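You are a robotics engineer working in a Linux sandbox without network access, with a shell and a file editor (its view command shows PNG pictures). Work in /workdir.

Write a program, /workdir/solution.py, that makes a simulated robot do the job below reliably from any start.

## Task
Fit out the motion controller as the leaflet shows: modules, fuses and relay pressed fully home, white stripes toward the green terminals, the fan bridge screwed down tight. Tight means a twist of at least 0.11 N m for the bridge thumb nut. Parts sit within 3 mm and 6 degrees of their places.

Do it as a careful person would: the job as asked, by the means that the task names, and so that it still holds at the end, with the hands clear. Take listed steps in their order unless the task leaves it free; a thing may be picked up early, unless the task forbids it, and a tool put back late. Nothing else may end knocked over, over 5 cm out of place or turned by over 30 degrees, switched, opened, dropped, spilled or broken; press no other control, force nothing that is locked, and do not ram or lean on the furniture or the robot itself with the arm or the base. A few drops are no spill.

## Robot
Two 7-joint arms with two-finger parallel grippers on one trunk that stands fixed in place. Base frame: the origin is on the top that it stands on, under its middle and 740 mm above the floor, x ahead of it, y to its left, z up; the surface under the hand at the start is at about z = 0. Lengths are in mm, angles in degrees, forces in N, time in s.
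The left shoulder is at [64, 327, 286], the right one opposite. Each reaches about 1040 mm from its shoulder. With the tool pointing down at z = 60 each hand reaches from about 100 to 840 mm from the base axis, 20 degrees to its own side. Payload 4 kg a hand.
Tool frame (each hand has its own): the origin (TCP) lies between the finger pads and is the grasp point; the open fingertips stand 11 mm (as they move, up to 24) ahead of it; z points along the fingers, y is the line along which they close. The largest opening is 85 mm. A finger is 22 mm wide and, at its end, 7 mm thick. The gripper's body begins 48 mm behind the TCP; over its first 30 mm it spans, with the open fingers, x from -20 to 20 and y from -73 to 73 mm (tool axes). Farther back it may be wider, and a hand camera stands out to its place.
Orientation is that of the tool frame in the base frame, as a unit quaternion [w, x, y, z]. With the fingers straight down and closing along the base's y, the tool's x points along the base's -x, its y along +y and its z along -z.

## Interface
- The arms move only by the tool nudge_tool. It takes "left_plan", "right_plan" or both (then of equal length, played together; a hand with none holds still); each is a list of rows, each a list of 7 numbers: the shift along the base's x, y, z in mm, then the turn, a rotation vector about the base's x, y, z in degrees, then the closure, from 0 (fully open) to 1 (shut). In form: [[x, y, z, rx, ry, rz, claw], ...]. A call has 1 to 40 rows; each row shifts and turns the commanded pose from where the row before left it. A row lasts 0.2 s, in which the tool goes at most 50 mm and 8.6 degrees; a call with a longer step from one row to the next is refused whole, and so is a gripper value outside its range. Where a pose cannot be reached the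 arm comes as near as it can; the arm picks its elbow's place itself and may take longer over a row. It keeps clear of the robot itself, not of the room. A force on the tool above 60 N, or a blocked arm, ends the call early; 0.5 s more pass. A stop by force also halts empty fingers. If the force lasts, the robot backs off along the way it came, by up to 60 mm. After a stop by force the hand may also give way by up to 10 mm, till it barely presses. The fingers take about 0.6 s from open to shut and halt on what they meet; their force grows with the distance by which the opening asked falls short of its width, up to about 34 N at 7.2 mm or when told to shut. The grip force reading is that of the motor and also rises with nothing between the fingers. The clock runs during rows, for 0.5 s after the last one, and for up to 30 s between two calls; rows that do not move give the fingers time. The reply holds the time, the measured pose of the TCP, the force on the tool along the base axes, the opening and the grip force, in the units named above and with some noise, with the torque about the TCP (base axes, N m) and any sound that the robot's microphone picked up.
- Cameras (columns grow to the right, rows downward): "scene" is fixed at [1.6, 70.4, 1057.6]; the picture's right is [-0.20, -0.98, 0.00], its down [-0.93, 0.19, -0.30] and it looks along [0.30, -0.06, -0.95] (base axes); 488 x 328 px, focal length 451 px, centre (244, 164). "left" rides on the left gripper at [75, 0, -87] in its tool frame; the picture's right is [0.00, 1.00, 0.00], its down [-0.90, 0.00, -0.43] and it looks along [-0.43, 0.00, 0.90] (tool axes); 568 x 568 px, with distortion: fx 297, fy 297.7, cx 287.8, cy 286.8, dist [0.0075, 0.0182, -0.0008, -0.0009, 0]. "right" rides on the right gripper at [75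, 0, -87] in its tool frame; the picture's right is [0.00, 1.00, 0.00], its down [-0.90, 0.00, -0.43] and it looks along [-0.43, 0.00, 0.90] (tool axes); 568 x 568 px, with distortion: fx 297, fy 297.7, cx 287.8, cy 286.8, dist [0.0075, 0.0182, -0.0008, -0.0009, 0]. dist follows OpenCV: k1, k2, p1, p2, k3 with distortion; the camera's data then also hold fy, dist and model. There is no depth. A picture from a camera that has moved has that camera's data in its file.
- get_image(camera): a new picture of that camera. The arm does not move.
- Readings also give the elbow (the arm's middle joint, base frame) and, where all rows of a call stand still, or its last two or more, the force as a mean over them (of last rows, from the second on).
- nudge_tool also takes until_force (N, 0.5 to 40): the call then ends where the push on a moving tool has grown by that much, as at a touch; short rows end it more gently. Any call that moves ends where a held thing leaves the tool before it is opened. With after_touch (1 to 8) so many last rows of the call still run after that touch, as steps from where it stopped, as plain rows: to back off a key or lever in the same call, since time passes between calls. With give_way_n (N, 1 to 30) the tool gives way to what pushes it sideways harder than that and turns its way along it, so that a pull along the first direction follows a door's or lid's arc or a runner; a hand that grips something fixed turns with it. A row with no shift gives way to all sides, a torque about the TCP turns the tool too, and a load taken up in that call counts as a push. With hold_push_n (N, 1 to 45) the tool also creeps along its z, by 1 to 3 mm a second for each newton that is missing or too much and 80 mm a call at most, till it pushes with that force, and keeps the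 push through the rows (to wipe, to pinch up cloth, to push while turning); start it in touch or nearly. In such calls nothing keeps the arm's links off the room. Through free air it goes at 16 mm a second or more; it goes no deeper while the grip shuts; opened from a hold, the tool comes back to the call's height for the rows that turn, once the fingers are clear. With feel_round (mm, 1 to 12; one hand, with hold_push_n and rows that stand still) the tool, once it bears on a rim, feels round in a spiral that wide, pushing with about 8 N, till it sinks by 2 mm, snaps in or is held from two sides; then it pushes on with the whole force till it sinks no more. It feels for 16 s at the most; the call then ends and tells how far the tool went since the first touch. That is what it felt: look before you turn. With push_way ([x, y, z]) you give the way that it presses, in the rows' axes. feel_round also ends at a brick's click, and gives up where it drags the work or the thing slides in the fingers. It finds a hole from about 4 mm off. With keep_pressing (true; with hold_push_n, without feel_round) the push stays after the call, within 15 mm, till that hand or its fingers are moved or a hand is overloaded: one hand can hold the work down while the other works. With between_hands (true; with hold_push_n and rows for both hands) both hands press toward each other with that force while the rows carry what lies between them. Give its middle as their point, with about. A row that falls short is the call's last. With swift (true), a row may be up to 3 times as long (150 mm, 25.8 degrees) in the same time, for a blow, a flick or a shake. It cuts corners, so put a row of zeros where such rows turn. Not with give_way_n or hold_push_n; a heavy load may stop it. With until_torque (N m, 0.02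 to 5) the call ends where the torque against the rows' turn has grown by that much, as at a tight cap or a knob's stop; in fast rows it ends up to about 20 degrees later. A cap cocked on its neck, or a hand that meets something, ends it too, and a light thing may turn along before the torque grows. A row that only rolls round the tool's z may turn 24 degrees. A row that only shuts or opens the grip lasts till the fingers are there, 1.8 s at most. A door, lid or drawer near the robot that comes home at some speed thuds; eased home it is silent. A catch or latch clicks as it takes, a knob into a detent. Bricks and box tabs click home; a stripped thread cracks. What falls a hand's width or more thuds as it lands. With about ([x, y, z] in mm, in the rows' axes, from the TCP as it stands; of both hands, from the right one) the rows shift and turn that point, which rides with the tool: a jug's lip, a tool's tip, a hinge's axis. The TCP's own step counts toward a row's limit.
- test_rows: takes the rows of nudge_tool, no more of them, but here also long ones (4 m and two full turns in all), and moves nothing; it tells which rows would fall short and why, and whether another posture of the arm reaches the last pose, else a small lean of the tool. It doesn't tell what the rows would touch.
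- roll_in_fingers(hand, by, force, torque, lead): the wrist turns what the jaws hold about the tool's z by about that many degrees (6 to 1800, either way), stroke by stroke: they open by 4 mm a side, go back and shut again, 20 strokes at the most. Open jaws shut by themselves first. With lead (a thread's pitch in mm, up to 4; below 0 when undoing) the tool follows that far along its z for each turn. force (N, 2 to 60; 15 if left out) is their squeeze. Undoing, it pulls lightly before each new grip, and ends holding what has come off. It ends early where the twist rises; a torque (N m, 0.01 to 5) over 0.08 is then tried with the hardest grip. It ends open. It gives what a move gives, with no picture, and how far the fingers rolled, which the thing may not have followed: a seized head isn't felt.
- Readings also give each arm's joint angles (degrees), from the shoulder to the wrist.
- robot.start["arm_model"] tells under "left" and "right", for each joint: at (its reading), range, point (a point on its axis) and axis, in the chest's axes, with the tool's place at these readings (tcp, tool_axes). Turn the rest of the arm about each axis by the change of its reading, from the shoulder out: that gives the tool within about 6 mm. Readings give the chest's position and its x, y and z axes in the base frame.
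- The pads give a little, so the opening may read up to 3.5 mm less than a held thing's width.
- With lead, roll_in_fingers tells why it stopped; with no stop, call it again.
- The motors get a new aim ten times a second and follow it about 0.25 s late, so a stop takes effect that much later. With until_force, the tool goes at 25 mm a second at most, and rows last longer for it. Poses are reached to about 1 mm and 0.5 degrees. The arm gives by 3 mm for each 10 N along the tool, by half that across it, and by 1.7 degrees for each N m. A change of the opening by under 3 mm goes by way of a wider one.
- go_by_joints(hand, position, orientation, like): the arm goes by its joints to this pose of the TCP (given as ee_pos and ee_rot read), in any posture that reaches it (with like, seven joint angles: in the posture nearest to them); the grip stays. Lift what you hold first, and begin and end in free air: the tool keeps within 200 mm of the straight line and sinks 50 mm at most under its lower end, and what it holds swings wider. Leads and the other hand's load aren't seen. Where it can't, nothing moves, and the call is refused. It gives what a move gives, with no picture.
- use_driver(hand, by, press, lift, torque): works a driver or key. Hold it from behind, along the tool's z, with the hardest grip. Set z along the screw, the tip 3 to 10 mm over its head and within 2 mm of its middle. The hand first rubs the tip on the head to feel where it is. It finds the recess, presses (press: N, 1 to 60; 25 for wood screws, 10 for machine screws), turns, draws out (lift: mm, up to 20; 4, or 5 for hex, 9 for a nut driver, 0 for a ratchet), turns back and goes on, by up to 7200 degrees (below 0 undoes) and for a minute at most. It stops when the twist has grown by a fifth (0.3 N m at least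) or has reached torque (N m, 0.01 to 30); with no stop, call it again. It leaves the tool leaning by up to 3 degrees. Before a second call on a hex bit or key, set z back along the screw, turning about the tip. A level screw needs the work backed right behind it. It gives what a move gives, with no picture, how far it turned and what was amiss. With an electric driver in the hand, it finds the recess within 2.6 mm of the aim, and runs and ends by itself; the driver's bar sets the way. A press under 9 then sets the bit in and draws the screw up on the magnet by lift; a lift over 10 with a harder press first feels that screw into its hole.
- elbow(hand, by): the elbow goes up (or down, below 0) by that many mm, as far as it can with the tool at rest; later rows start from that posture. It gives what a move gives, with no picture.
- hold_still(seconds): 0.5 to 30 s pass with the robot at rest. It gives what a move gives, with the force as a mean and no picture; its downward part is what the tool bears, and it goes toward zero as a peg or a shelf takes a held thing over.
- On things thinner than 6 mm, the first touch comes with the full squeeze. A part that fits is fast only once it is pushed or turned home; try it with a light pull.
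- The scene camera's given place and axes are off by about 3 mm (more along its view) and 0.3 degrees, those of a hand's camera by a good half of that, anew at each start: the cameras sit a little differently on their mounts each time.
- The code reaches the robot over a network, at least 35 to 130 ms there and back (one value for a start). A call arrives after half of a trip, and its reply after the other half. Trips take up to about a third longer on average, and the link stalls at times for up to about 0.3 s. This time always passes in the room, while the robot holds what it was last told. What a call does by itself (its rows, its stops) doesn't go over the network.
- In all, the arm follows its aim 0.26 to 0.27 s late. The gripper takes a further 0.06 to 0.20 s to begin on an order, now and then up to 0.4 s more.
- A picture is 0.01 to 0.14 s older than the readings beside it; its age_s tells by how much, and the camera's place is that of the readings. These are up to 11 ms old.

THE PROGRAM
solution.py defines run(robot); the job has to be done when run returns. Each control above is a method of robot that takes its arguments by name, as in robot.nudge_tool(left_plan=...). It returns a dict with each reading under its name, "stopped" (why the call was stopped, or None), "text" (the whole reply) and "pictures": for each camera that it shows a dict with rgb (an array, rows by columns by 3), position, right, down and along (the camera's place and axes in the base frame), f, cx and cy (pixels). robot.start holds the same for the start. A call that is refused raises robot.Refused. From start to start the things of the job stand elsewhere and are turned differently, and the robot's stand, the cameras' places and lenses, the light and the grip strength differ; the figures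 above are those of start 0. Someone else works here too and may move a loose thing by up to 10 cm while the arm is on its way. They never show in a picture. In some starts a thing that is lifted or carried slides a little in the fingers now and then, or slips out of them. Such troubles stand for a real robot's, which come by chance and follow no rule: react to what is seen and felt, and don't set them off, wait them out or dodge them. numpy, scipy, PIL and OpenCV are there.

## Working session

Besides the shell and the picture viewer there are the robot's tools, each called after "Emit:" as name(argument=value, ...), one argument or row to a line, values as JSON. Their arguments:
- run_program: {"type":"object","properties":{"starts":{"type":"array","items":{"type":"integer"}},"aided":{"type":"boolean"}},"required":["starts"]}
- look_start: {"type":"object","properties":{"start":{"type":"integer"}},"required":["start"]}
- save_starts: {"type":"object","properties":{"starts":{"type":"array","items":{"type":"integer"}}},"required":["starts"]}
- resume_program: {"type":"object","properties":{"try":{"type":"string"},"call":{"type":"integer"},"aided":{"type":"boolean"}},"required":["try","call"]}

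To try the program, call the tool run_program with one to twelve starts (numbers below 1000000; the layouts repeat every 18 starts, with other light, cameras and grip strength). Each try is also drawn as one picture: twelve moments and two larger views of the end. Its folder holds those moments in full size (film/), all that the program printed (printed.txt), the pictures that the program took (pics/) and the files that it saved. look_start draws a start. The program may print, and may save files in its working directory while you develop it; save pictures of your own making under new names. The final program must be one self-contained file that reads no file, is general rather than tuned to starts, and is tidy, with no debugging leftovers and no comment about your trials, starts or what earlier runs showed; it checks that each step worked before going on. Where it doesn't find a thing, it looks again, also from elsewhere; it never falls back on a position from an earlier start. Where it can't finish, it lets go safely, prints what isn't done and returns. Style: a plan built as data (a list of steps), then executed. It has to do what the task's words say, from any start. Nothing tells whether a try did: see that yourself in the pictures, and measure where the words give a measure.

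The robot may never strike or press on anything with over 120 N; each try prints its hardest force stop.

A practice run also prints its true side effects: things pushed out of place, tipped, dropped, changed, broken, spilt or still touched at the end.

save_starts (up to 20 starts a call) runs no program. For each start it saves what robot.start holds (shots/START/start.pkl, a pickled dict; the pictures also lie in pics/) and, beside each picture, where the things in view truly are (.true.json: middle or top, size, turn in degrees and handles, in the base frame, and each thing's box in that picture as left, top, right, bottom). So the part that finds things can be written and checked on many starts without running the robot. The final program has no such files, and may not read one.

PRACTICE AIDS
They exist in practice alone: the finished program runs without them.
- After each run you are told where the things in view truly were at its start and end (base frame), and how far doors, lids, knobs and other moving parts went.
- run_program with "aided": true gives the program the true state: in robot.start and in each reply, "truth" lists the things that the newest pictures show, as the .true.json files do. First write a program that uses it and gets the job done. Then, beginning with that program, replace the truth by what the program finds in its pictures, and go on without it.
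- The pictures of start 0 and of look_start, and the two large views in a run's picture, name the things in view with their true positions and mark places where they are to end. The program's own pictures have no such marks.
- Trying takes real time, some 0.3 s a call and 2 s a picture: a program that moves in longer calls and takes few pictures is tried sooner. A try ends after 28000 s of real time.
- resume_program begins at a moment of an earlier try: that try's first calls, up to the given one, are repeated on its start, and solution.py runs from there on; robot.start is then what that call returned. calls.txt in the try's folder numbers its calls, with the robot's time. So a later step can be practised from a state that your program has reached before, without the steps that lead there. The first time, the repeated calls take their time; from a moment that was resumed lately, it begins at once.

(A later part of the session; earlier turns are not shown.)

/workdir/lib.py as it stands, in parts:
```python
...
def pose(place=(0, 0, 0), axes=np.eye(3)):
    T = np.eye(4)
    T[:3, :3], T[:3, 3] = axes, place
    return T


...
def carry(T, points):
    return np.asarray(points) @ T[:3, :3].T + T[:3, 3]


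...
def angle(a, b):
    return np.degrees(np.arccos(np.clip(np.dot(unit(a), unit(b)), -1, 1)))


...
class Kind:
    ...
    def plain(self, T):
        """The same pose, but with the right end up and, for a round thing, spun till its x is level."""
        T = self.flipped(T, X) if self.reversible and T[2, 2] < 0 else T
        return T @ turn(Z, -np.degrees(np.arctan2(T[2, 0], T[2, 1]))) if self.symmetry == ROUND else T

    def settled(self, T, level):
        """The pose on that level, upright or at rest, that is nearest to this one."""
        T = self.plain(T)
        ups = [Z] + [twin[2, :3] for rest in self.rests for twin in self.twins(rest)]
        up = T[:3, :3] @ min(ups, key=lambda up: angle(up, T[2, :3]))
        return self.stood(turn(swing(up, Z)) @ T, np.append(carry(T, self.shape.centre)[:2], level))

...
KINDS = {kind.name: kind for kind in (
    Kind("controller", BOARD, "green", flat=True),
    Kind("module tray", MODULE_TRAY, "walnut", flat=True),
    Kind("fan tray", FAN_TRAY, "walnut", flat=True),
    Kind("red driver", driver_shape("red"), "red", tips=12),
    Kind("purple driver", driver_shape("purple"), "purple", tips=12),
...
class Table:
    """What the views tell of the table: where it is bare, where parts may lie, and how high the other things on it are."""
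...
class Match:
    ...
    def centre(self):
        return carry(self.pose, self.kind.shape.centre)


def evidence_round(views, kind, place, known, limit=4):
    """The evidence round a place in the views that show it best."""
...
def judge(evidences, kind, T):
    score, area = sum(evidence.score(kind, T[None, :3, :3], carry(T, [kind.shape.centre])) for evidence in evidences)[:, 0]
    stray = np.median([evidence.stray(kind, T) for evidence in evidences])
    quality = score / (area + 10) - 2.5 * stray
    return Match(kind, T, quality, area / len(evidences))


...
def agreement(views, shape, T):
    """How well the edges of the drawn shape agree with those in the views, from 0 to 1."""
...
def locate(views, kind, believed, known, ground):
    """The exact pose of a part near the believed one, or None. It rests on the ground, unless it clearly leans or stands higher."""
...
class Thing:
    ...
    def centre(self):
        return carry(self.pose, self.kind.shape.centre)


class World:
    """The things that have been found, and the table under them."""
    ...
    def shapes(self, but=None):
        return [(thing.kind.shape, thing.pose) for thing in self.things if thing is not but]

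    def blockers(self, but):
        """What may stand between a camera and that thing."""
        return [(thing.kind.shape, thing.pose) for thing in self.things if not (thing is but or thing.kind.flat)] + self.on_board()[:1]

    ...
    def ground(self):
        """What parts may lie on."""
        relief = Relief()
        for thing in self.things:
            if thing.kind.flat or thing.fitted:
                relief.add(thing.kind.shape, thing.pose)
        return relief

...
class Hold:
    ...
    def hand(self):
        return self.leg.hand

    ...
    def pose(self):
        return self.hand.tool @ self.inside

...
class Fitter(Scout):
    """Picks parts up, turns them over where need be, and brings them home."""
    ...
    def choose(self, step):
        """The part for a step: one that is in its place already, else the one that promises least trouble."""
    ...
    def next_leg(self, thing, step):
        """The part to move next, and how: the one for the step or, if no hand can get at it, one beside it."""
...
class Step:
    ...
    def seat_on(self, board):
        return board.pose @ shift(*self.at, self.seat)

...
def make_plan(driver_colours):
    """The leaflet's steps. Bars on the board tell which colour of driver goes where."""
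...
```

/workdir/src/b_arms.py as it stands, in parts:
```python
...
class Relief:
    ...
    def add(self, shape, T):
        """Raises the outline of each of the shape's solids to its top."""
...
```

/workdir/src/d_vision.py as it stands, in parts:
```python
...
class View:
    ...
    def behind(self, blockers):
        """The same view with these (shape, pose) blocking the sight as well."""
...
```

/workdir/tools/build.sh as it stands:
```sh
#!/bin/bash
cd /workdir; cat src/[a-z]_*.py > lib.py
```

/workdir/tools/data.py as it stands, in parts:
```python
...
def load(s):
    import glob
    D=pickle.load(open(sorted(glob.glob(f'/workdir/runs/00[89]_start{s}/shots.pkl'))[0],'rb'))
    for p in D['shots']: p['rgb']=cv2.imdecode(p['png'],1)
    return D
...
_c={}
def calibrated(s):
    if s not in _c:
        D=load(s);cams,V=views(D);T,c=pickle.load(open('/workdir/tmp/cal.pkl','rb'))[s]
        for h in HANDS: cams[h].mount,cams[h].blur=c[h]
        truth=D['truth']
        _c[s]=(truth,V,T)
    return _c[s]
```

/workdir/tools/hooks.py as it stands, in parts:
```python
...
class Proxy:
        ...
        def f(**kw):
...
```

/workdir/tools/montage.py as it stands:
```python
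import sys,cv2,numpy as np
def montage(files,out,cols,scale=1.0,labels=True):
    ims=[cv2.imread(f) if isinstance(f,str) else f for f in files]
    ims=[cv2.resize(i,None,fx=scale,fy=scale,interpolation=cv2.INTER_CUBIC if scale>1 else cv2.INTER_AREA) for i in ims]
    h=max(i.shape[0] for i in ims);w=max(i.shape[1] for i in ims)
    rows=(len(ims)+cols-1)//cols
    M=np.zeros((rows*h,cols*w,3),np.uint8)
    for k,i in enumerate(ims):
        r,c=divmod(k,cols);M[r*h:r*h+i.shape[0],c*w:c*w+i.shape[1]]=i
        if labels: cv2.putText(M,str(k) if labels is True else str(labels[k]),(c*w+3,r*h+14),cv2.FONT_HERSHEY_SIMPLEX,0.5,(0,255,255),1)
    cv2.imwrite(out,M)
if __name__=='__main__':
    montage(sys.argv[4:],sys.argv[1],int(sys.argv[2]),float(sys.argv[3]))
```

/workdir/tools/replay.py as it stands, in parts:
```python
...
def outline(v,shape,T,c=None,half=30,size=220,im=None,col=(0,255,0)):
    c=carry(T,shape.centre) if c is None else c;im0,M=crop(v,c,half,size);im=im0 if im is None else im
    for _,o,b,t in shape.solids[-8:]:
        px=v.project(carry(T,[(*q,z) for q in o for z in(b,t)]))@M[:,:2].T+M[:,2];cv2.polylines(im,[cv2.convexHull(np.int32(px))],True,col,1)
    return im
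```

```bash
cd /workdir; cat src/k_plan.py tools/hooks.py tools/replay.py tools/dev.sh
```

```text
# ---------------------------------------------------------------- the plan

THREAD_PITCH, THREAD_LENGTH, NUT_TORQUE = 0.8, 4.6, 0.16
ROUNDS = 14


@dataclass(frozen=True)
class Step:
    """A part and its place: x and y on the board, and the heights of its foot where it enters and where it is home."""

    part: str
    place: str
    at: tuple
    entry: float
    seat: float
    means: Callable

    def __str__(self):
        return f"{self.part} ({self.place})"

    def seat_on(self, board):
        return board.pose @ shift(*self.at, self.seat)

    def offset(self, board, T):
        """How far a pose is beside the seat, above it, and turned from it."""
        kind = KINDS[self.part]
        local = inv(self.seat_on(board)) @ kind.plain(T)
        return np.linalg.norm(local[:2, 3]), local[2, 3], turns_between(kind, local[None, :3, :3], np.eye(3)[None]).item()

    def entered(self, board, T):
        return bool(np.all(np.less(self.offset(board, T), (3, self.entry - self.seat - 1.5, 10))))

    def home(self, board, T):
        return bool(np.all(np.less(self.offset(board, T), (2, 1.6, 5))))


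def make_plan(driver_colours):
    """The leaflet's steps. Bars on the board tell which colour of driver goes where."""
    plugs = [(f"{colour} driver", f"axis {k + 1}") for k, colour in enumerate(driver_colours)]
    plugs += [("blue fuse", "15 A"), ("yellow fuse", "20 A"), ("relay", "relay"), ("radio", "radio"), ("processor", "processor")]
    studs = (("first stud", (-STUD_X, STUD_Y)), ("second stud", (STUD_X, STUD_Y)))
    return [
        *[Step(part, f"{socket} socket", SOCKETS[socket][0], SOCKET_TOP, 14.0, press) for part, socket in plugs],
        *[Step("spacer", stud, at, STUD_TOP, BOARD_TOP, slide) for stud, at in studs],
        Step("fan bridge", "both studs", (0, STUD_Y), STUD_TOP, 41.6, slide),
        *[Step("thumb nut", stud, at, STUD_TOP, 45.6, screw) for stud, at in studs],
    ]


def parts_for(driver_colours):
    return [step.part for step in make_plan(driver_colours)]


def execute(fitter, step):
    """Goes at a step till it is done; where something is lost, or mishaps pile up, the table is looked over anew."""
    mishaps, lost = 0, False
    for _ in range(ROUNDS):
        try:
            if lost:
                lost = False
                fitter.survey(parts_for)
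            if fitter.advance(step):
                return True
        except Failed as trouble:
            print(f"{step}: {trouble}")
            mishaps += 1
            lost = isinstance(trouble, Lost) or mishaps % 4 == 0
    return False


def first_survey(fitter):
    for _ in range(3):
        try:
            fitter.survey(parts_for)
            return True
        except Failed as trouble:
            print(f"Survey: {trouble}")
    return False


def run(robot):
    fitter = Fitter(robot)
    if first_survey(fitter):
        left = make_plan(fitter.driver_colours)
        while left and execute(fitter, left[0]):
            print(f"Fitted: {left.pop(0)}")
        print("Not done: " + ", ".join(map(str, left)) if left else "The controller is fitted out.")
    else:
        print("Not done: nothing is fitted, as the controller was not found.")
    for hand in fitter.hands:
        fitter.park(hand)


# ================================================================ DEV HOOKS
LIMIT_MIN = 62
import pickle, time, traceback, resource
np.set_printoptions(suppress=True, linewidth=200, precision=1)
_N = {'red driver module':'red driver','purple driver module':'purple driver','processor module':'processor','radio module':'radio','brass spacer':'spacer','bridge thumb nut':'thumb nut','motion controller':'controller'}
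class D: n = 0; t = 0; truth = None; looks = []; f = None; joints = {}; a = q = 0; t0 = time.time(); limit = LIMIT_MIN * 60
def log(*a):
    if D.f is None: D.f = open('log.txt', 'w')
    print(f'{D.n:4d} {D.t:6.0f}', *a, file=D.f, flush=True)
class Proxy:
    def __init__(s, r): s.r = r; s.start = r.start; s.Refused = r.Refused
    def __getattr__(s, name):
        def f(**kw):
            try: rep = getattr(s.r, name)(**kw)
            except s.r.Refused as e:
                log('REFUSED', name, str(e)[:150], np.array(kw.get('position', 0)), np.array(kw.get('like', 0)), 'from', D.joints.get(kw.get('hand'))); raise
            D.n += 1; dt = rep.get('time_s', D.t) - D.t; D.t += dt
            if name == 'get_image': D.truth = rep.get('truth'); return rep
            h = kw.get('hand') or ('left' if 'left_plan' in kw else 'right')
            D.joints[h] = np.array(rep[h + '_joint angles'])
            extra = [l[:70] for l in rep['text'].split('\n') if not l.startswith(('left_', 'right_', 'chest', 'time_s', 'left j', 'right j', 'truth'))]
            opts = {k: v for k, v in kw.items() if k in ('until_force', 'hold_push_n', 'feel_round', 'by')}
            log('   .', name[:5], h[0], opts or '', np.array(rep[h + '_ee_pos']), 'F', np.array(rep[h + '_wrist_force']), 'w', rep[h + '_width'], extra or '', f'{dt:.0f}s' if name[0] == 'g' else '')
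            return rep
        return f
def versus(kind, T):
    c = carry(T, kind.shape.centre); yaw = np.degrees(np.arctan2(T[1, 0], T[0, 0])); s = f'{c} T{angle(T[:3, 2], Z):.0f} yaw{yaw:.0f}'
    ts = [t for t in D.truth or [] if _N.get(t['name'], t['name']) == kind.name]
    if ts:
        t = min(ts, key=lambda t: np.linalg.norm(c - t['centre'])); s += f" | err {c - t['centre']} true T{t.get('tilt')} yaw{t.get('yaw')}"
    return s
def wrap(owner, name, after=None, before=None):
    old = owner[name] if isinstance(owner, dict) else getattr(owner, name)
    def new(*a, **k):
        t0 = time.process_time(); b = before(*a, **k) if before else None
        try: r = old(*a, **k)
        except Failed as e: log('FAIL in', name, ':', e); raise
        if after: after(r, time.process_time() - t0, b, *a, **k)
        return r
    owner.__setitem__(name, new) if isinstance(owner, dict) else setattr(owner, name, new)
def _look(v, dt, b, hand):
    D.looks.append(dict(n=D.n, hand=hand.name, tool=v.tool, width=hand.width, truth=D.truth)); v.n = D.n
    with open('looks.pkl', 'ab') as f: pickle.dump(D.looks[-1], f)
wrap(Hand, 'look', _look)
wrap(globals(), 'locate', lambda T, dt, b, views, kind, T0, *a: log('locate', kind.name, f'q{D.q:.1f} a{D.a:.2f}', 'NONE near ' + versus(kind, T0) if T is None else versus(kind, T), f'{dt:.0f}s'))
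wrap(globals(), 'agreement', lambda m, *a: setattr(D, 'a', m))
wrap(globals(), 'present', None, lambda *a: setattr(D, 'a', 0))
def _tl(T): return round(angle(T[:3, 2], -Z))
wrap(Router, 'first_leg', lambda g, dt, b, r, n: log('NO LEG') if g is None else log('leg', g.hand.name, 'last' if g.last else f'to {g.target[:3, 3]}', f'c{g.cost:.0f} tilts {_tl(g.start @ g.grasp)},{_tl(g.target @ g.grasp)} w{g.widths[0]:.0f}-{g.widths[1]:.0f} o{g.opening:.1f}', 'grasp', g.grasp[:3, 3], f'{dt:.0f}s'))
wrap(Fitter, 'look_in_hand', lambda v, dt, b, s, h: log('in hand', offset_from(h.inside, b, carry(b, h.thing.kind.shape.centre)), versus(h.thing.kind, h.pose)), lambda s, h: h.inside.copy())
wrap(Scout, 'seen_at', lambda T, dt, b, s, v, th, T0, sp: log('seen', th.kind.name, None if T is None else offset_from(T, T0, carry(T0, th.kind.shape.centre)), f'q{D.q:.1f} a{D.a:.2f}'))
wrap(globals(), 'judge', lambda m, *a: setattr(D, 'q', m.quality))
wrap(Hold, 'lower', lambda r, dt, b, h, T, touch: log('lowered', (inv(T) @ h.pose)[:3, 3]))
wrap(Fitter, 'withdraw', None, lambda s, leg: log('release', (inv(leg.target) @ leg.hand.tool @ inv(leg.grasp))[:3, 3]))
def _late(*a):
    if time.time() - D.t0 > D.limit: raise Timeout
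wrap(Scout, 'survey', None, _late)
wrap(Scout, 'survey', lambda r, dt, b, s, p: log('survey', f'{dt:.0f}s', s.driver_colours, [(t.kind.name, t.centre.round()[:2].tolist()) for t in s.world.things if not t.fitted], [h.camera.blur for h in s.hands]))
wrap(Hand, 'detour', lambda r, dt, b, h, *a: log('detour', h.joints, f'{dt:.0f}s'))
class Timeout(Exception): pass
def snapshot(s, step):
    w = s.world
    pickle.dump(dict(n=D.n, t=D.t, step=str(step), index=make_plan(s.driver_colours).index(step), colours=s.driver_colours, surveys=s.surveys, table={k: np.packbits(v) for k, v in vars(w.table).items()},
        things=[(t.kind.name, t.pose, t.driven, t.fitted, t.mishaps, [(h.name, T) for h, T in t.misses]) for t in w.things],
        hands=[(h.camera.mount, h.camera.gain, h.camera.blur, h.aim, h.claw, h.parked, h.joints, h.tool) for h in s.hands]), open(f'state{D.n}.pkl', 'wb'))
    log('=====', step, resource.getrusage(0).ru_maxrss // 1024, 'MB')
    if time.time() - D.t0 > D.limit: raise Timeout
wrap(Fitter, 'advance', None, snapshot)
def restore(s, path):
    S = pickle.load(open(path, 'rb')); table = Table.__new__(Table)
    for k, v in S['table'].items(): setattr(table, k, np.unpackbits(v)[:GRID[..., 0].size].reshape(GRID.shape[:2]) > 0)
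    s.world, s.driver_colours, s.surveys = World(table), S['colours'], S['surveys']; hs = {h.name: h for h in s.hands}
    s.world.things = [Thing(KINDS[n], T, d, f, *k, misses=[(hs[h], P) for h, P in m]) for n, T, d, f, *k, m in S['things']]
    for h, v in zip(s.hands, S['hands']): h.camera.mount, h.camera.gain, h.camera.blur, h.aim, h.claw, h.parked, h.joints, h.tool = v
    D.n, D.t = S['n'], S['t']; return S['index']
_run = run
def run(robot):
    robot = Proxy(robot)
    try:
        if 'arm_model' in robot.start:
            pickle.dump({k: v for k, v in robot.start.items() if k != 'pictures'} | dict(pictures={h: dict(robot.start['pictures'][h], rgb=np.zeros((568, 568, 0))) for h in HANDS}), open('start.pkl', 'wb'))
            return _run(robot)
        folder, n, count = open('/workdir/tmp/resume.txt').read().split()[:3]
        first = pickle.load(open(f'/workdir/runs/{folder}/start.pkl', 'rb')); pickle.dump(first, open('start.pkl', 'wb'))
        robot.start = first | robot.start | dict(pictures=first['pictures']); fitter = Fitter(robot)
        k = restore(fitter, f'/workdir/runs/{folder}/state{n}.pkl')
        for step in make_plan(fitter.driver_colours)[k:k + int(count)]:
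            if not execute(fitter, step): break
            print('Fitted', step)
    except Timeout: print('dev time limit')
    except Exception: log(traceback.format_exc()); raise
import sys,glob,pickle,os;sys.path.insert(0,'/workdir/tools');sys.path.insert(0,'/workdir')
import devlib
from devlib import *
from devlib import _N
from montage import montage
import data
from data import bright
devlib.D.f=open(os.devnull,'w')
class R: pass
class Run:
    def __init__(s,name):
        s.dir=f'/workdir/runs/{name}';s.looks={}
        with open(s.dir+'/looks.pkl','rb') as f:
            while True:
                try: l=pickle.load(f);s.looks[l['n']]=l
                except EOFError: break
        s.states=sorted(int(os.path.basename(p)[5:-4]) for p in glob.glob(s.dir+'/state*.pkl'))
        r=R();r.start=pickle.load(open(s.dir+'/start.pkl','rb'));s.f=Fitter(r);s.hands={h.name:h for h in s.f.hands}
        pics=sorted(glob.glob(s.dir+'/pics/*.png'),key=lambda p:int(os.path.basename(p).split('_')[0]));pics=[p for p in pics if not os.path.basename(p).startswith('000')]
        s.pics=dict(zip(sorted(s.looks),pics))
    def at(s,n):
        s.index=restore(s.f,f'{s.dir}/state{max([k for k in s.states if k<=n] or s.states[:1])}.pkl');s.step=make_plan(s.f.driver_colours)[s.index];return s.f
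    def view(s,n):
        l=s.looks[n];rgb=cv2.imread(s.pics[n])[...,::-1].copy();devlib.D.truth=l['truth']
        v=View(s.hands[l['hand']].camera,rgb,l['tool']).behind([(hand_shape(l['width']),l['tool'])]);v.n=n;return v
    def views(s,a,b): return [s.view(n) for n in sorted(s.looks) if a<=n<=b]
    def near(s,name,p=None):
        ts=[t for t in s.f.world.things if t.kind.name==name];return ts[0] if p is None else min(ts,key=lambda t:np.linalg.norm(t.centre[:2]-p[:2]))
def crop(v,c,half=30,size=220):
    p=v.project(np.array(c,float));k=half*v.camera.focal[0]/max(carry(inv(v.eye),c)[2],30)
    M=np.array([[size/2/k,0,size/2-p[0]*size/2/k],[0,size/2/k,size/2-p[1]*size/2/k]])
    return bright(cv2.warpAffine(v.rgb,M,(size,size),flags=cv2.INTER_CUBIC)*v.camera.gain*255,230),M
def outline(v,shape,T,c=None,half=30,size=220,im=None,col=(0,255,0)):
    c=carry(T,shape.centre) if c is None else c;im0,M=crop(v,c,half,size);im=im0 if im is None else im
    for _,o,b,t in shape.solids[-8:]:
        px=v.project(carry(T,[(*q,z) for q in o for z in(b,t)]))@M[:,:2].T+M[:,2];cv2.polylines(im,[cv2.convexHull(np.int32(px))],True,col,1)
    return im
#!/bin/bash
cd /workdir; bash tools/build.sh; cat lib.py tools/hooks.py > solution.py; cp solution.py devlib.py
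```

```bash
cd /workdir; cat tmp/t31.py; echo ------; cat tmp/t22.py; echo -----; cat tools/data.py; ls runs; ls tmp | head -100
```

```text
import sys,time;sys.path.insert(0,'tools')
from data import *
import data
N={'red driver module':'red driver','purple driver module':'purple driver','processor module':'processor','radio module':'radio','brass spacer':'spacer','bridge thumb nut':'thumb nut','motion controller':'controller'}
tt=[]
for s in map(int,sys.argv[1:]):
    truth,V,B=calibrated(s);allf=[(KINDS[n],T) for n,T in pickle.load(open(f'tmp/found{s}.pkl','rb'))];ex=[(KINDS[n],T) for n,T in pickle.load(open(f'tmp/exact{s}.pkl','rb'))]
    W=World();W.things=[Thing(k,T) for k,T in ex if k.flat]+[Thing(k,T) for k,T in allf if not k.flat];out=[]
    for t in truth:
        vs=[v for v in V if v.tag==t['name']+'|%d,%d'%tuple(t['centre'][:2])]
        if not vs: continue
        k=KINDS[N.get(t['name'],t['name'])];c=np.array(t['centre'])
        me=min([f for f in W.things if f.kind is k],key=lambda f:np.linalg.norm(f.centre-c))
        t0=time.time();T=locate([v.behind(W.blockers(me)) for v in vs],k,me.pose,W.shapes(me),W.ground());tt.append(time.time()-t0)
        if T is None: out.append(f'{k.name} NONE');continue
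        d=carry(T,k.shape.centre)-c;tilt=angle(T[:3,2],Z);yaw=np.degrees(np.arctan2(T[1,0],T[0,0]));per=360/k.symmetry
        dy=(yaw-t['yaw']+per/2)%per-per/2 if k.symmetry<12 and t['tilt']<10 else 0
        dt=tilt-t['tilt'] if k.name!='spacer' else min(tilt,180-tilt)-t['tilt']
        if np.linalg.norm(d)>1.5 or abs(dt)>2.5 or abs(dy)>2.5: out.append(f"{k.name} T{t['tilt']} {d.round(1)} dt{dt:.0f} dy{dy:.0f}")
    print(s,'; '.join(out),flush=True);data._c.clear()
print('time',np.mean(tt),np.max(tt))
------
import sys,time;sys.path.insert(0,'tools')
from data import *
import data,lib
class R: pass
def seats(B):
    S={n:B@shift(*at,14) for n,(at,_) in SOCKETS.items()}
    return [('red driver',S['axis 1']),('purple driver',S['axis 2']),('red driver',S['axis 3']),('purple driver',S['axis 4']),('purple driver',S['axis 5']),('blue fuse',S['15 A']),('yellow fuse',S['20 A']),('relay',S['relay']),('radio',S['radio']),('processor',S['processor']),
      ('spacer',B@shift(-92,28,11.6)),('spacer',B@shift(92,28,11.6)),('fan bridge',B@shift(0,28,41.6)),('thumb nut',B@shift(-92,28,45.6)),('thumb nut',B@shift(92,28,45.6))]
def tl(T): return round(angle(T[:3,2],-Z)*np.sign(T[2,0]+1e-9))
for s in map(int,sys.argv[1:]):
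    truth,V,B=calibrated(s);r=R();r.start=pickle.load(open(f'shots/{s}/start.pkl','rb'));hands=[Hand(r,h) for h in HANDS]
    W=World();W.table=Table([v for v in V if v.tag=='survey']);data._c.clear();del V
    W.things=[Thing(KINDS[n],T) for n,T in pickle.load(open(f'tmp/exact{s}.pkl','rb'))];W.board=W.things[0]
    for t in W.things: W.table.explain(t.kind.shape,t.pose)
    out=[]
    for n,S in seats(B):
        c=[t for t in W.loose if t.kind.name==n]
        if not c: continue
        t=c[0];t.pose=t.kind.plain(t.pose);t0=time.time();txt=''
        for k in range(5):
            tilt=angle(t.pose[:3,2],Z);sure=min(abs(angle(q[:3,2],Z)-tilt) for q in t.kind.rests+[np.eye(4)])<4 or n=='fan bridge'
            try: leg=Router(W,hands,t,S).first_leg((0,1,2,3) if sure else (1,0,2,3))
            except Failed as e: txt+=' FAIL';break
            txt+=f" {leg.hand.name[0]}T{tilt:.0f}[{tl(leg.start@leg.grasp)},{tl(leg.target@leg.grasp)}]c{leg.cost:.0f}"+('z' if abs(leg.grasp[2,1])>.9 else '')+('!' if leg.opening-leg.width<4.5 else '')
            if leg.last: break
            t.pose=t.kind.settled(leg.target,0);txt+=f"@{t.centre[0]:.0f},{t.centre[1]:.0f}"
        t.pose=S;t.fitted=True
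        if 'FAIL' in txt or 'fuse' in n or leg.cost>60 or k>1: out.append(f"{n}:{txt} {time.time()-t0:.0f}s")
    print(s,'; '.join(out),flush=True)
import resource;print(resource.getrusage(0).ru_maxrss//1024,'MB')
-----
import pickle,cv2,numpy as np,sys
sys.path.insert(0,'/workdir/tools');sys.path.insert(0,'/workdir')
from montage import montage
np.set_printoptions(suppress=True,linewidth=160,precision=2)
STARTS=[0,2,3,4,5,6,9,10,12,13,16,17]
def load(s):
    import glob
    D=pickle.load(open(sorted(glob.glob(f'/workdir/runs/00[89]_start{s}/shots.pkl'))[0],'rb'))
    for p in D['shots']: p['rgb']=cv2.imdecode(p['png'],1)
    return D
def bright(im,k=210): return (255*np.clip(im/k,0,1)**.75).astype(np.uint8)[...,::-1].copy()
from lib import *
def views(D):
    cams={h:Camera([p for p in D['shots'] if p['hand']==h][0]) for h in HANDS}
    for h in HANDS: cams[h].balance([p['rgb'] for p in D['shots'] if p['hand']==h and p['tag']=='survey'])
    V=[]
    for p in D['shots']:
        v=View(cams[p['hand']],p['rgb'],p['tool']).behind([(hand_shape(p['width']),p['tool'])]);v.tag=p['tag'];v.hand=p['hand'];V.append(v)
    return cams,V
def true_pose(t,shape): return shift(*t['centre'])@turn(Z,t['yaw'])@shift(*-shape.centre)
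def show(v,shape,T,size=130,soften=0.01):
    s=Sketch(v,shape,T,soften)
    if not s.window: return np.zeros((2*size,size,3),np.uint8)
    s.colour();k=size/max(s.image.shape[:2]);out=np.zeros((2*size,size,3),np.uint8)
    for i,im in enumerate((s.image,s.drawn*(0.4+.6*s.free[...,None]))):
        im=cv2.resize(bright(im*255,230),None,fx=k,fy=k,interpolation=cv2.INTER_CUBIC)[:size,:size];out[i*size:i*size+im.shape[0],:im.shape[1]]=im
    return out
def fit_params(make,p,samples,free=(1,1,1,0,0,1),iters=4,h=0.25,sig=1.0):
    """samples: list of [views,T]; make(**p)->Shape or list; joint GN with poses eliminated"""
    p=dict(p);names=list(p);p0=np.array([p[n] for n in names],float);x=p0.copy()
    def mk(x):
        s=make(**dict(zip(names,x)));return s if isinstance(s,list) else [s]
    for it in range(iters):
        base=mk(x);n=len(x);var=[(mk(x+h*e),mk(x-h*e)) for e in np.eye(n)]
        H=np.eye(n)/sig**2;g=-(x-p0)/sig**2;back=[]
        for smp in samples:
            Vs,T=smp[:2];fr=np.flatnonzero(smp[2] if len(smp)>2 else free);m=len(fr);A=np.zeros((n+m,n+m));b=np.zeros(n+m);about=carry(T,base[0].centre)
            for v in Vs:
              for k,sh in enumerate(base):
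                s=Sketch(v,sh,T,.5)
                if not s.window: continue
                bg=fill_in(s.image,(s.inside<.03)*s.free)
                def res(shape,T):
                    q=Sketch(v,shape,T,.5,s.window)
                    return (q.colour(bg)*s.free[...,None]).reshape(-1,3) if q.window else 0
                r=res(sh,T);J=[(res(c[k],T)-res(a[k],T))/(2*h) for a,c in var]
                for j in fr:
                    e=np.eye(6)[j]*(h if j<3 else 1.0);J.append((res(sh,nudged(T,about,-e))-res(sh,nudged(T,about,e)))/(2*e.sum()))
                size=(r**2).sum(1);w=(s.inside.ravel()>.01)/(max(np.median(size[s.inside.ravel()>.01]),4e-4)+size/3)/30
                J=np.array(J).reshape(n+m,-1);W=np.repeat(w,3);A+=(J*W)@J.T;b+=(J*W)@r.ravel()
            P=np.linalg.inv(A[n:,n:]+np.eye(m)*.1);H+=A[:n,:n]-A[:n,n:]@P@A[n:,:n];g+=b[:n]-A[:n,n:]@P@b[n:];back.append((P,A[n:,:n],b[n:],fr,about))
        dx=np.clip(np.linalg.solve(H,g)*1.2,-1,1);x+=dx
        for smp,(P,B,b,fr,about) in zip(samples,back):
            st=np.zeros(6);st[fr]=np.clip(P@(b-B@dx),-2,2);smp[1]=nudged(smp[1],about,st)
    print({k:round(float(v),2) for k,v in zip(names,x)},'last',np.abs(dx).max().round(2))
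    return dict(zip(names,x))
_c={}
def calibrated(s):
    if s not in _c:
        D=load(s);cams,V=views(D);T,c=pickle.load(open('/workdir/tmp/cal.pkl','rb'))[s]
        for h in HANDS: cams[h].mount,cams[h].blur=c[h]
        truth=D['truth']
        _c[s]=(truth,V,T)
    return _c[s]
002_start1
003_start0
004_start0
005_start0
006_start0
006_start1
007_start1
007_start10
007_start12
008_start0
008_start10
008_start12
008_start13
008_start16
008_start17
008_start2
008_start3
008_start4
008_start5
008_start6
008_start9
009_start0
010_start0
011_start0
011_start4
012_start0
013_start0
013_start4
a.txt
b.txt
cal.pkl
collect.py
e1.py
e2.py
e3.py
e4.py
exact0.pkl
exact10.pkl
exact12.pkl
exact13.pkl
exact16.pkl
exact17.pkl
exact2.pkl
exact3.pkl
exact4.pkl
exact5.pkl
exact6.pkl
exact9.pkl
fblue.png
found0.pkl
found10.pkl
found12.pkl
found13.pkl
found16.pkl
found17.pkl
found2.pkl
found3.pkl
found4.pkl
found5.pkl
found6.pkl
found9.pkl
fyellow.png
m.png
m2.png
m3.png
prof.out
px0.pkl
px1.pkl
ra.pkl
rb.pkl
rig0.py
rig1.py
src_v0
t1.py
t10.py
t11.py
t12.py
t13.py
t14.py
t15.py
t16.py
t17.py
t18.py
t19.py
t2.py
t20.py
t21.py
t22.py
t23.py
t24.py
t25.py
t26.py
t27.py
t28.py
t29.py
t3.py
t30.py
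t31.py
t4.py
t5.py
t6.py
t7.py
t8.py
t9.py
traya.png
trayb.png
v.py
```

```bash
cd /workdir; bash tools/dev.sh; cat > tmp/t22.py <<'EOF'
import sys,time;sys.path.insert(0,'tools')
from data import *
import data,lib
class R: pass
def tl(T): return round(angle(T[:3,2],-Z)*np.sign(T[2,0]+1e-9))
for s in map(int,sys.argv[1:]):
    truth,V,B=calibrated(s);r=R();r.start=pickle.load(open(f'shots/{s}/start.pkl','rb'));r.Refused=KeyError;F=Fitter(r)
    W=F.world=World(Table([v for v in V if v.tag=='survey']));data._c.clear();del V
    for n,T in pickle.load(open(f'tmp/exact{s}.pkl','rb')): W.add(Thing(KINDS[n],T))
    out=[]
    for step in make_plan(['red','purple','red','purple','purple']):
        try: t=F.choose(step)
        except Failed: continue
        t.pose=t.kind.plain(t.pose);t0=time.time();txt='';n=step.part
        for k in range(5):
            tilt=angle(t.pose[:3,2],Z)
            try: p,leg=F.next_leg(t,step)
            except Failed as e: txt+=' FAIL';break
            txt+=f" {'' if p is t else p.kind.name+'*'}{leg.hand.name[0]}T{tilt:.0f}[{tl(leg.start@leg.grasp)},{tl(leg.target@leg.grasp)}]c{leg.cost:.0f}"+('z' if abs(leg.grasp[2,1])>.9 else '')+('F' if leg.widths[0]==1 else '')
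            if leg.last: break
            p.pose=p.kind.settled(leg.target,0);txt+=f"@{p.centre[0]:.0f},{p.centre[1]:.0f}"
        t.pose=step.seat_on(W.board);t.fitted=True
        if 'FAIL' in txt or 'fuse' in n or leg.cost>60 or k>1: out.append(f"{n}:{txt} {time.time()-t0:.0f}s")
    print(s,'; '.join(out),flush=True)
import resource;print(resource.getrusage(0).ru_maxrss//1024,'MB')
EOF
export OMP_NUM_THREADS=1; (timeout 500 python tmp/t22.py 12 6 0 2 3 4 > tmp/a.txt 2>&1 &  timeout 500 python tmp/t22.py 5 9 10 13 16 17 > tmp/b.txt 2>&1; wait); cat tmp/a.txt tmp/b.txt
```

```text
12 blue fuse: lT87[-7,-7]c87@369,342 rT87[57,-30]c67 6s; yellow fuse: lT87[-15,-15]c38zF@282,342 lT87[-33,-33]c83@282,342 rT87[57,-30]c46 7s; relay: rT90[10,10]c95@282,342 lT90[60,-30]c77@354,342 lT0[0,0]c11 7s
6 blue fuse: lT87[-37,50]c46 1s; yellow fuse: lT1[-1,0]c14 1s; spacer: lT1[-1,0]c60 0s
0 blue fuse: rT87[57,-30]c69 1s; yellow fuse: lT87[-37,50]c43 1s
2 blue fuse: lT87[-3,-3]c95@390,294 rT87[57,-30]c78 4s; yellow fuse: rT87[-3,-3]c102@282,291 lT87[57,-30]c49 4s; relay: lT90[0,0]c49@420,294 lT90[-30,60]c39@417,294 lT0[0,0]c8 5s; thumb nut: rT179[-30,60]c113@384,-561 rT90[-20,58]c60@384,-561 rT0[0,0]c14 8s
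3 red driver: rT180[-20,52]c95@420,303 lT108[-38,58]c65@420,303 lT0[0,0]c10 4s; blue fuse: lT87[-3,-3]c71@420,303 rT87[57,-30]c50 4s; yellow fuse: lT87[-13,-13]c100@285,351 rT87[57,-30]c61 4s; relay: lT68[12,-10]c62@420,303 lT90[-30,60]c46@420,303 lT0[0,0]c8 4s
4 blue fuse: lT87[-3,-3]c88@390,192 lT87[57,-30]c70 5s; yellow fuse: lT87[57,-30]c55 1s
284 MB
5 blue fuse: lT87[-7,-7]c94@273,444 lT87[67,-20]c72 10s; yellow fuse: lT87[57,-30]c55 2s
9 purple driver: rT97[13,13]c102@378,291 lT97[-37,48]c75@378,291 lT0[0,0]c18 7s; blue fuse: lT87[-37,50]c44 1s; yellow fuse: rT87[-37,50]c43 1s; radio: rT180[-20,53]c115@291,294 lT107[-37,58]c77@294,294 rT0[0,0]c11 8s; thumb nut: rT179[-40,50]c119@387,-564 rT90[-40,50]c68@387,-564 rT0[0,0]c29 11s
10 purple driver: lT180[-20,52]c105@420,444 lT108[-38,58]c68@417,444 lT0[0,0]c17 5s; blue fuse: rT87[7,7]c106@171,72 rT87[57,-30]c64 5s; yellow fuse: rT87[47,-40]c73 1s
13 blue fuse: lT87[-3,-3]c131@420,534 rT87[47,-40]c112 4s; yellow fuse: lT87[47,-40]c55 1s; radio: lT180[-20,53]c105@420,495 lT107[-37,58]c69@417,495 lT0[0,0]c10 5s
16 blue fuse: rT87[3,3]c90@507,-87 rT87[67,-20]c72 9s; yellow fuse: lT87[-3,-3]c66@375,543 lT87[57,-30]c45 4s; relay: lT90[40,40]c89@420,597 lT90[60,-30]c53@399,540 lT0[0,0]c18 5s
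17 blue fuse: lT87[67,-20]c53 1s; yellow fuse: lT87[-3,-3]c68@444,387 rT87[57,-30]c42 5s
309 MB
```

```bash
cd /workdir; cat > tmp/t32.py <<'EOF'
import sys,time;sys.path.insert(0,'tools')
from data import *
import data,lib
from replay import outline
N={'red driver module':'red driver','purple driver module':'purple driver','processor module':'processor','radio module':'radio','brass spacer':'spacer','bridge thumb nut':'thumb nut','motion controller':'controller'}
ims=[];labs=[]
for a in sys.argv[1:]:
    s,name=a.split(':');s=int(s)
    truth,V,B=calibrated(s);allf=[(KINDS[n],T) for n,T in pickle.load(open(f'tmp/found{s}.pkl','rb'))];ex=[(KINDS[n],T) for n,T in pickle.load(open(f'tmp/exact{s}.pkl','rb'))]
    W=World();W.things=[Thing(k,T) for k,T in ex if k.flat]+[Thing(k,T) for k,T in allf if not k.flat];out=[]
    for t in truth:
        if N.get(t['name'],t['name'])!=name: continue
        vs=[v for v in V if v.tag==t['name']+'|%d,%d'%tuple(t['centre'][:2])]
        k=KINDS[name];c=np.array(t['centre'])
        me=min([f for f in W.things if f.kind is k],key=lambda f:np.linalg.norm(f.centre-c))
        om=lib.mismatches;first=[1]
        def mm(views,shape,poses):
            r=om(views,shape,poses)
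            if first and first.pop():
                ev=evidence_round(views,k,c,W.shapes(me),3)
                for T,x in zip(poses,r): m=judge(ev,k,T);print('   ',carry(T,shape.centre)-c,'T%.0f'%angle(T[:3,2],Z),'az%.0f'%np.degrees(np.arctan2(T[1,2],T[0,2])),'%.2f'%x,'q%.2f s%.0f a%.2f'%(m.quality,m.score,agreement(views,shape,T)))
            return r
        lib.mismatches=mm
        T=locate([v.behind(W.blockers(me)) for v in vs],k,me.pose,W.shapes(me),W.ground());lib.mismatches=om
        print(s,name,t['tilt'],c,None if T is None else (carry(T,k.shape.centre)-c,angle(T[:3,2],Z)))
        for v in vs: ims.append(outline(v,k.shape,T,c,half=k.shape.radius*1.5,size=260));labs.append(a)
    data._c.clear()
montage(ims,'tmp/m.png',6,1,labs)
EOF
OMP_NUM_THREADS=1 python tmp/t32.py 2:relay 12:relay 16:relay 3:relay
```

```text
    [ 3.2 -0.1  3. ] T180 az6 1.10 q1.85 s1384 a0.87
    [ 3.2 -0.2  3.2] T180 az-174 1.12 q1.95 s1475 a0.87
    [ 3.1 -0.2  2.8] T180 az-174 1.11 q1.94 s1465 a0.86
    [ 3.6 -0.5  2.4] T173 az-49 1.00 q1.87 s1398 a0.89
    [ 3.2 -0.1  3.2] T180 az-84 1.09 q1.96 s1458 a0.88
    [ 2.8  3.4 -0.1] T90 az-84 1.12 q1.88 s1470 a0.88
    [ 3.2 -0.   3.2] T180 az96 1.12 q1.99 s1505 a0.87
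    [ 3.5 -3.5 -0.1] T90 az96 1.06 q1.79 s1426 a0.87
    [-0.2 -0.4 -0.1] T90 az7 1.12 q2.05 s1582 a0.82
    [ 3.2 -0.   3.1] T0 az-114 2.18 q1.54 s1291 a0.59
    [ 3.2 -0.1  3.1] T0 az97 2.19 q1.59 s1230 a0.58
    [ 3.2 -0.1  3.2] T180 az6 1.10 q1.86 s1391 a0.88
2 relay 90 [475. 118.  12.] (array([ 3.5, -3.5, -0.1]), np.float64(89.99999787173869))
    [ 0.3 -0.6 -0.9] T90 az-164 1.00 q1.98 s1724 a0.84
    [ 0.4 -0.6 -0.1] T90 az-164 1.18 q2.09 s1616 a0.84
    [ 0.4 -0.6 -0.5] T90 az-164 1.18 q2.10 s1619 a0.84
    [ 0.7 -0.3 -0.5] T92 az-164 1.20 q2.12 s1634 a0.82
    [ 0.4 -0.6 -0.1] T90 az-164 1.02 q1.97 s1711 a0.85
    [ 0.4 -0.4 -0.1] T90 az-165 1.03 q1.96 s1723 a0.84
    [-3.1 -1.6  3.2] T180 az-164 1.21 q1.90 s1410 a0.90
    [-2.1  0.1 -0.1] T90 az-88 1.94 q1.55 s1313 a0.42
    [-3.2 -1.6  3.2] T180 az106 1.22 q1.68 s1250 a0.90
    [-0.4 -0.9 -0.1] T90 az16 2.57 q1.43 s1165 a0.43
    [-0.4 -0.9 -0.1] T90 az16 2.57 q1.43 s1183 a0.44
12 relay 90 [202. 142.  12.] (array([ 0.4, -0.6, -0.1]), np.float64(90.00000197751879))
    [ 0.7 -0.7 -0.5] T90 az173 1.04 q1.08 s1071 a0.75
    [-3.1 -3.4 -0.1] T90 az60 1.63 q0.92 s830 a0.27
    [-1.7  2.2 -0.1] T90 az-108 1.35 q1.24 s1172 a0.43
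    [-3.   2.7 -0.1] T90 az-99 1.16 q1.18 s1130 a0.63
    [ 1.4  1.6 -0.1] T90 az-145 1.68 q1.08 s993 a0.26
    [ 0.3 -0.5 -0.1] T90 az173 1.00 q1.30 s1290 a0.77
    [ 0.1 -0.7 -0.6] T90 az173 1.00 q1.32 s1307 a0.77
    [-0.3 -0.9 -0.7] T89 az173 1.02 q1.32 s1312 a0.75
    [-2.5  1.  -0.1] T90 az-16 1.80 q1.09 s1022 a0.22
    [ 0.7  0.6 -0.1] T90 az-8 2.00 q0.62 s603 a0.23
    [ 0.9  0.5 -0.1] T90 az-9 2.02 q0.69 s663 a0.25
    [ 0.8 -0.5 -0.1] T90 az173 1.05 q1.11 s1098 a0.74
16 relay 90 [150. 405.  12.] (array([ 0.4, -0.4, -0.1]), np.float64(89.99998980701979))
    [0.8 0.1 3.3] T180 az-98 1.84 q1.93 s1434 a0.68
    [ 1.1  2.  -3.1] T90 az-93 2.21 q1.92 s1485 a0.59
    [ 1.1  2.1 -2.7] T90 az-93 2.20 q1.96 s1510 a0.59
    [ 0.4  0.9 -0.8] T72 az-96 1.34 q1.92 s1627 a0.78
    [ 1.2  2.  -3.1] T90 az-95 2.05 q1.81 s1509 a0.59
    [ 1.2  1.8 -3.6] T90 az-95 2.06 q1.82 s1510 a0.60
    [ 0.8  0.2 -1.8] T72 az-96 1.32 q2.01 s1698 a0.71
    [ 0.6  0.7 -3.1] T90 az-99 2.13 q1.74 s1529 a0.57
    [ 0.6  0.8 -4.4] T90 az-99 2.11 q1.75 s1543 a0.64
    [ 0.3  0.1 -0.9] T64 az-97 1.00 q1.96 s1763 a0.82
    [0.4 0.4 0.2] T180 az174 2.00 q1.80 s1338 a0.61
    [0.3 0.6 3.6] T180 az175 1.87 q1.99 s1496 a0.66
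    [ 0.  -0.3  4.6] T163 az-98 1.37 q1.91 s1500 a0.77
    [-1.7 -0.4 -3.1] T90 az-5 2.19 q1.67 s1429 a0.43
    [-2.   0.4 -0.9] T90 az-6 1.97 q1.64 s1403 a0.58
    [-1.3 -1.2 -1. ] T84 az-8 1.65 q1.90 s1634 a0.66
    [ 1.1  0.2 -3.1] T77 az-97 1.53 q1.90 s1682 a0.70
    [ 1.   0.4 -3.1] T90 az86 2.01 q1.28 s999 a0.58
    [ 1.   0.4 -3.5] T90 az85 2.00 q1.27 s992 a0.58
    [ 0.8  0.8 -2.1] T95 az87 2.23 q1.16 s965 a0.53
    [ 0.8  0.4 -3.1] T90 az85 2.01 q1.23 s1021 a0.57
    [ 0.8  0.4 -3.6] T90 az85 2.02 q1.21 s1002 a0.56
    [ 0.9  0.7 -2.1] T94 az87 2.19 q1.36 s1050 a0.52
    [ 0.9 -0.8  0.2] T180 az-98 2.06 q1.97 s1464 a0.65
    [ 1.  -0.9  3.7] T168 az-81 1.52 q2.03 s1399 a0.66
3 relay 60 [398. -38.  15.] (array([ 0.3,  0.1, -0.6]), np.float64(63.27180375487403))
```

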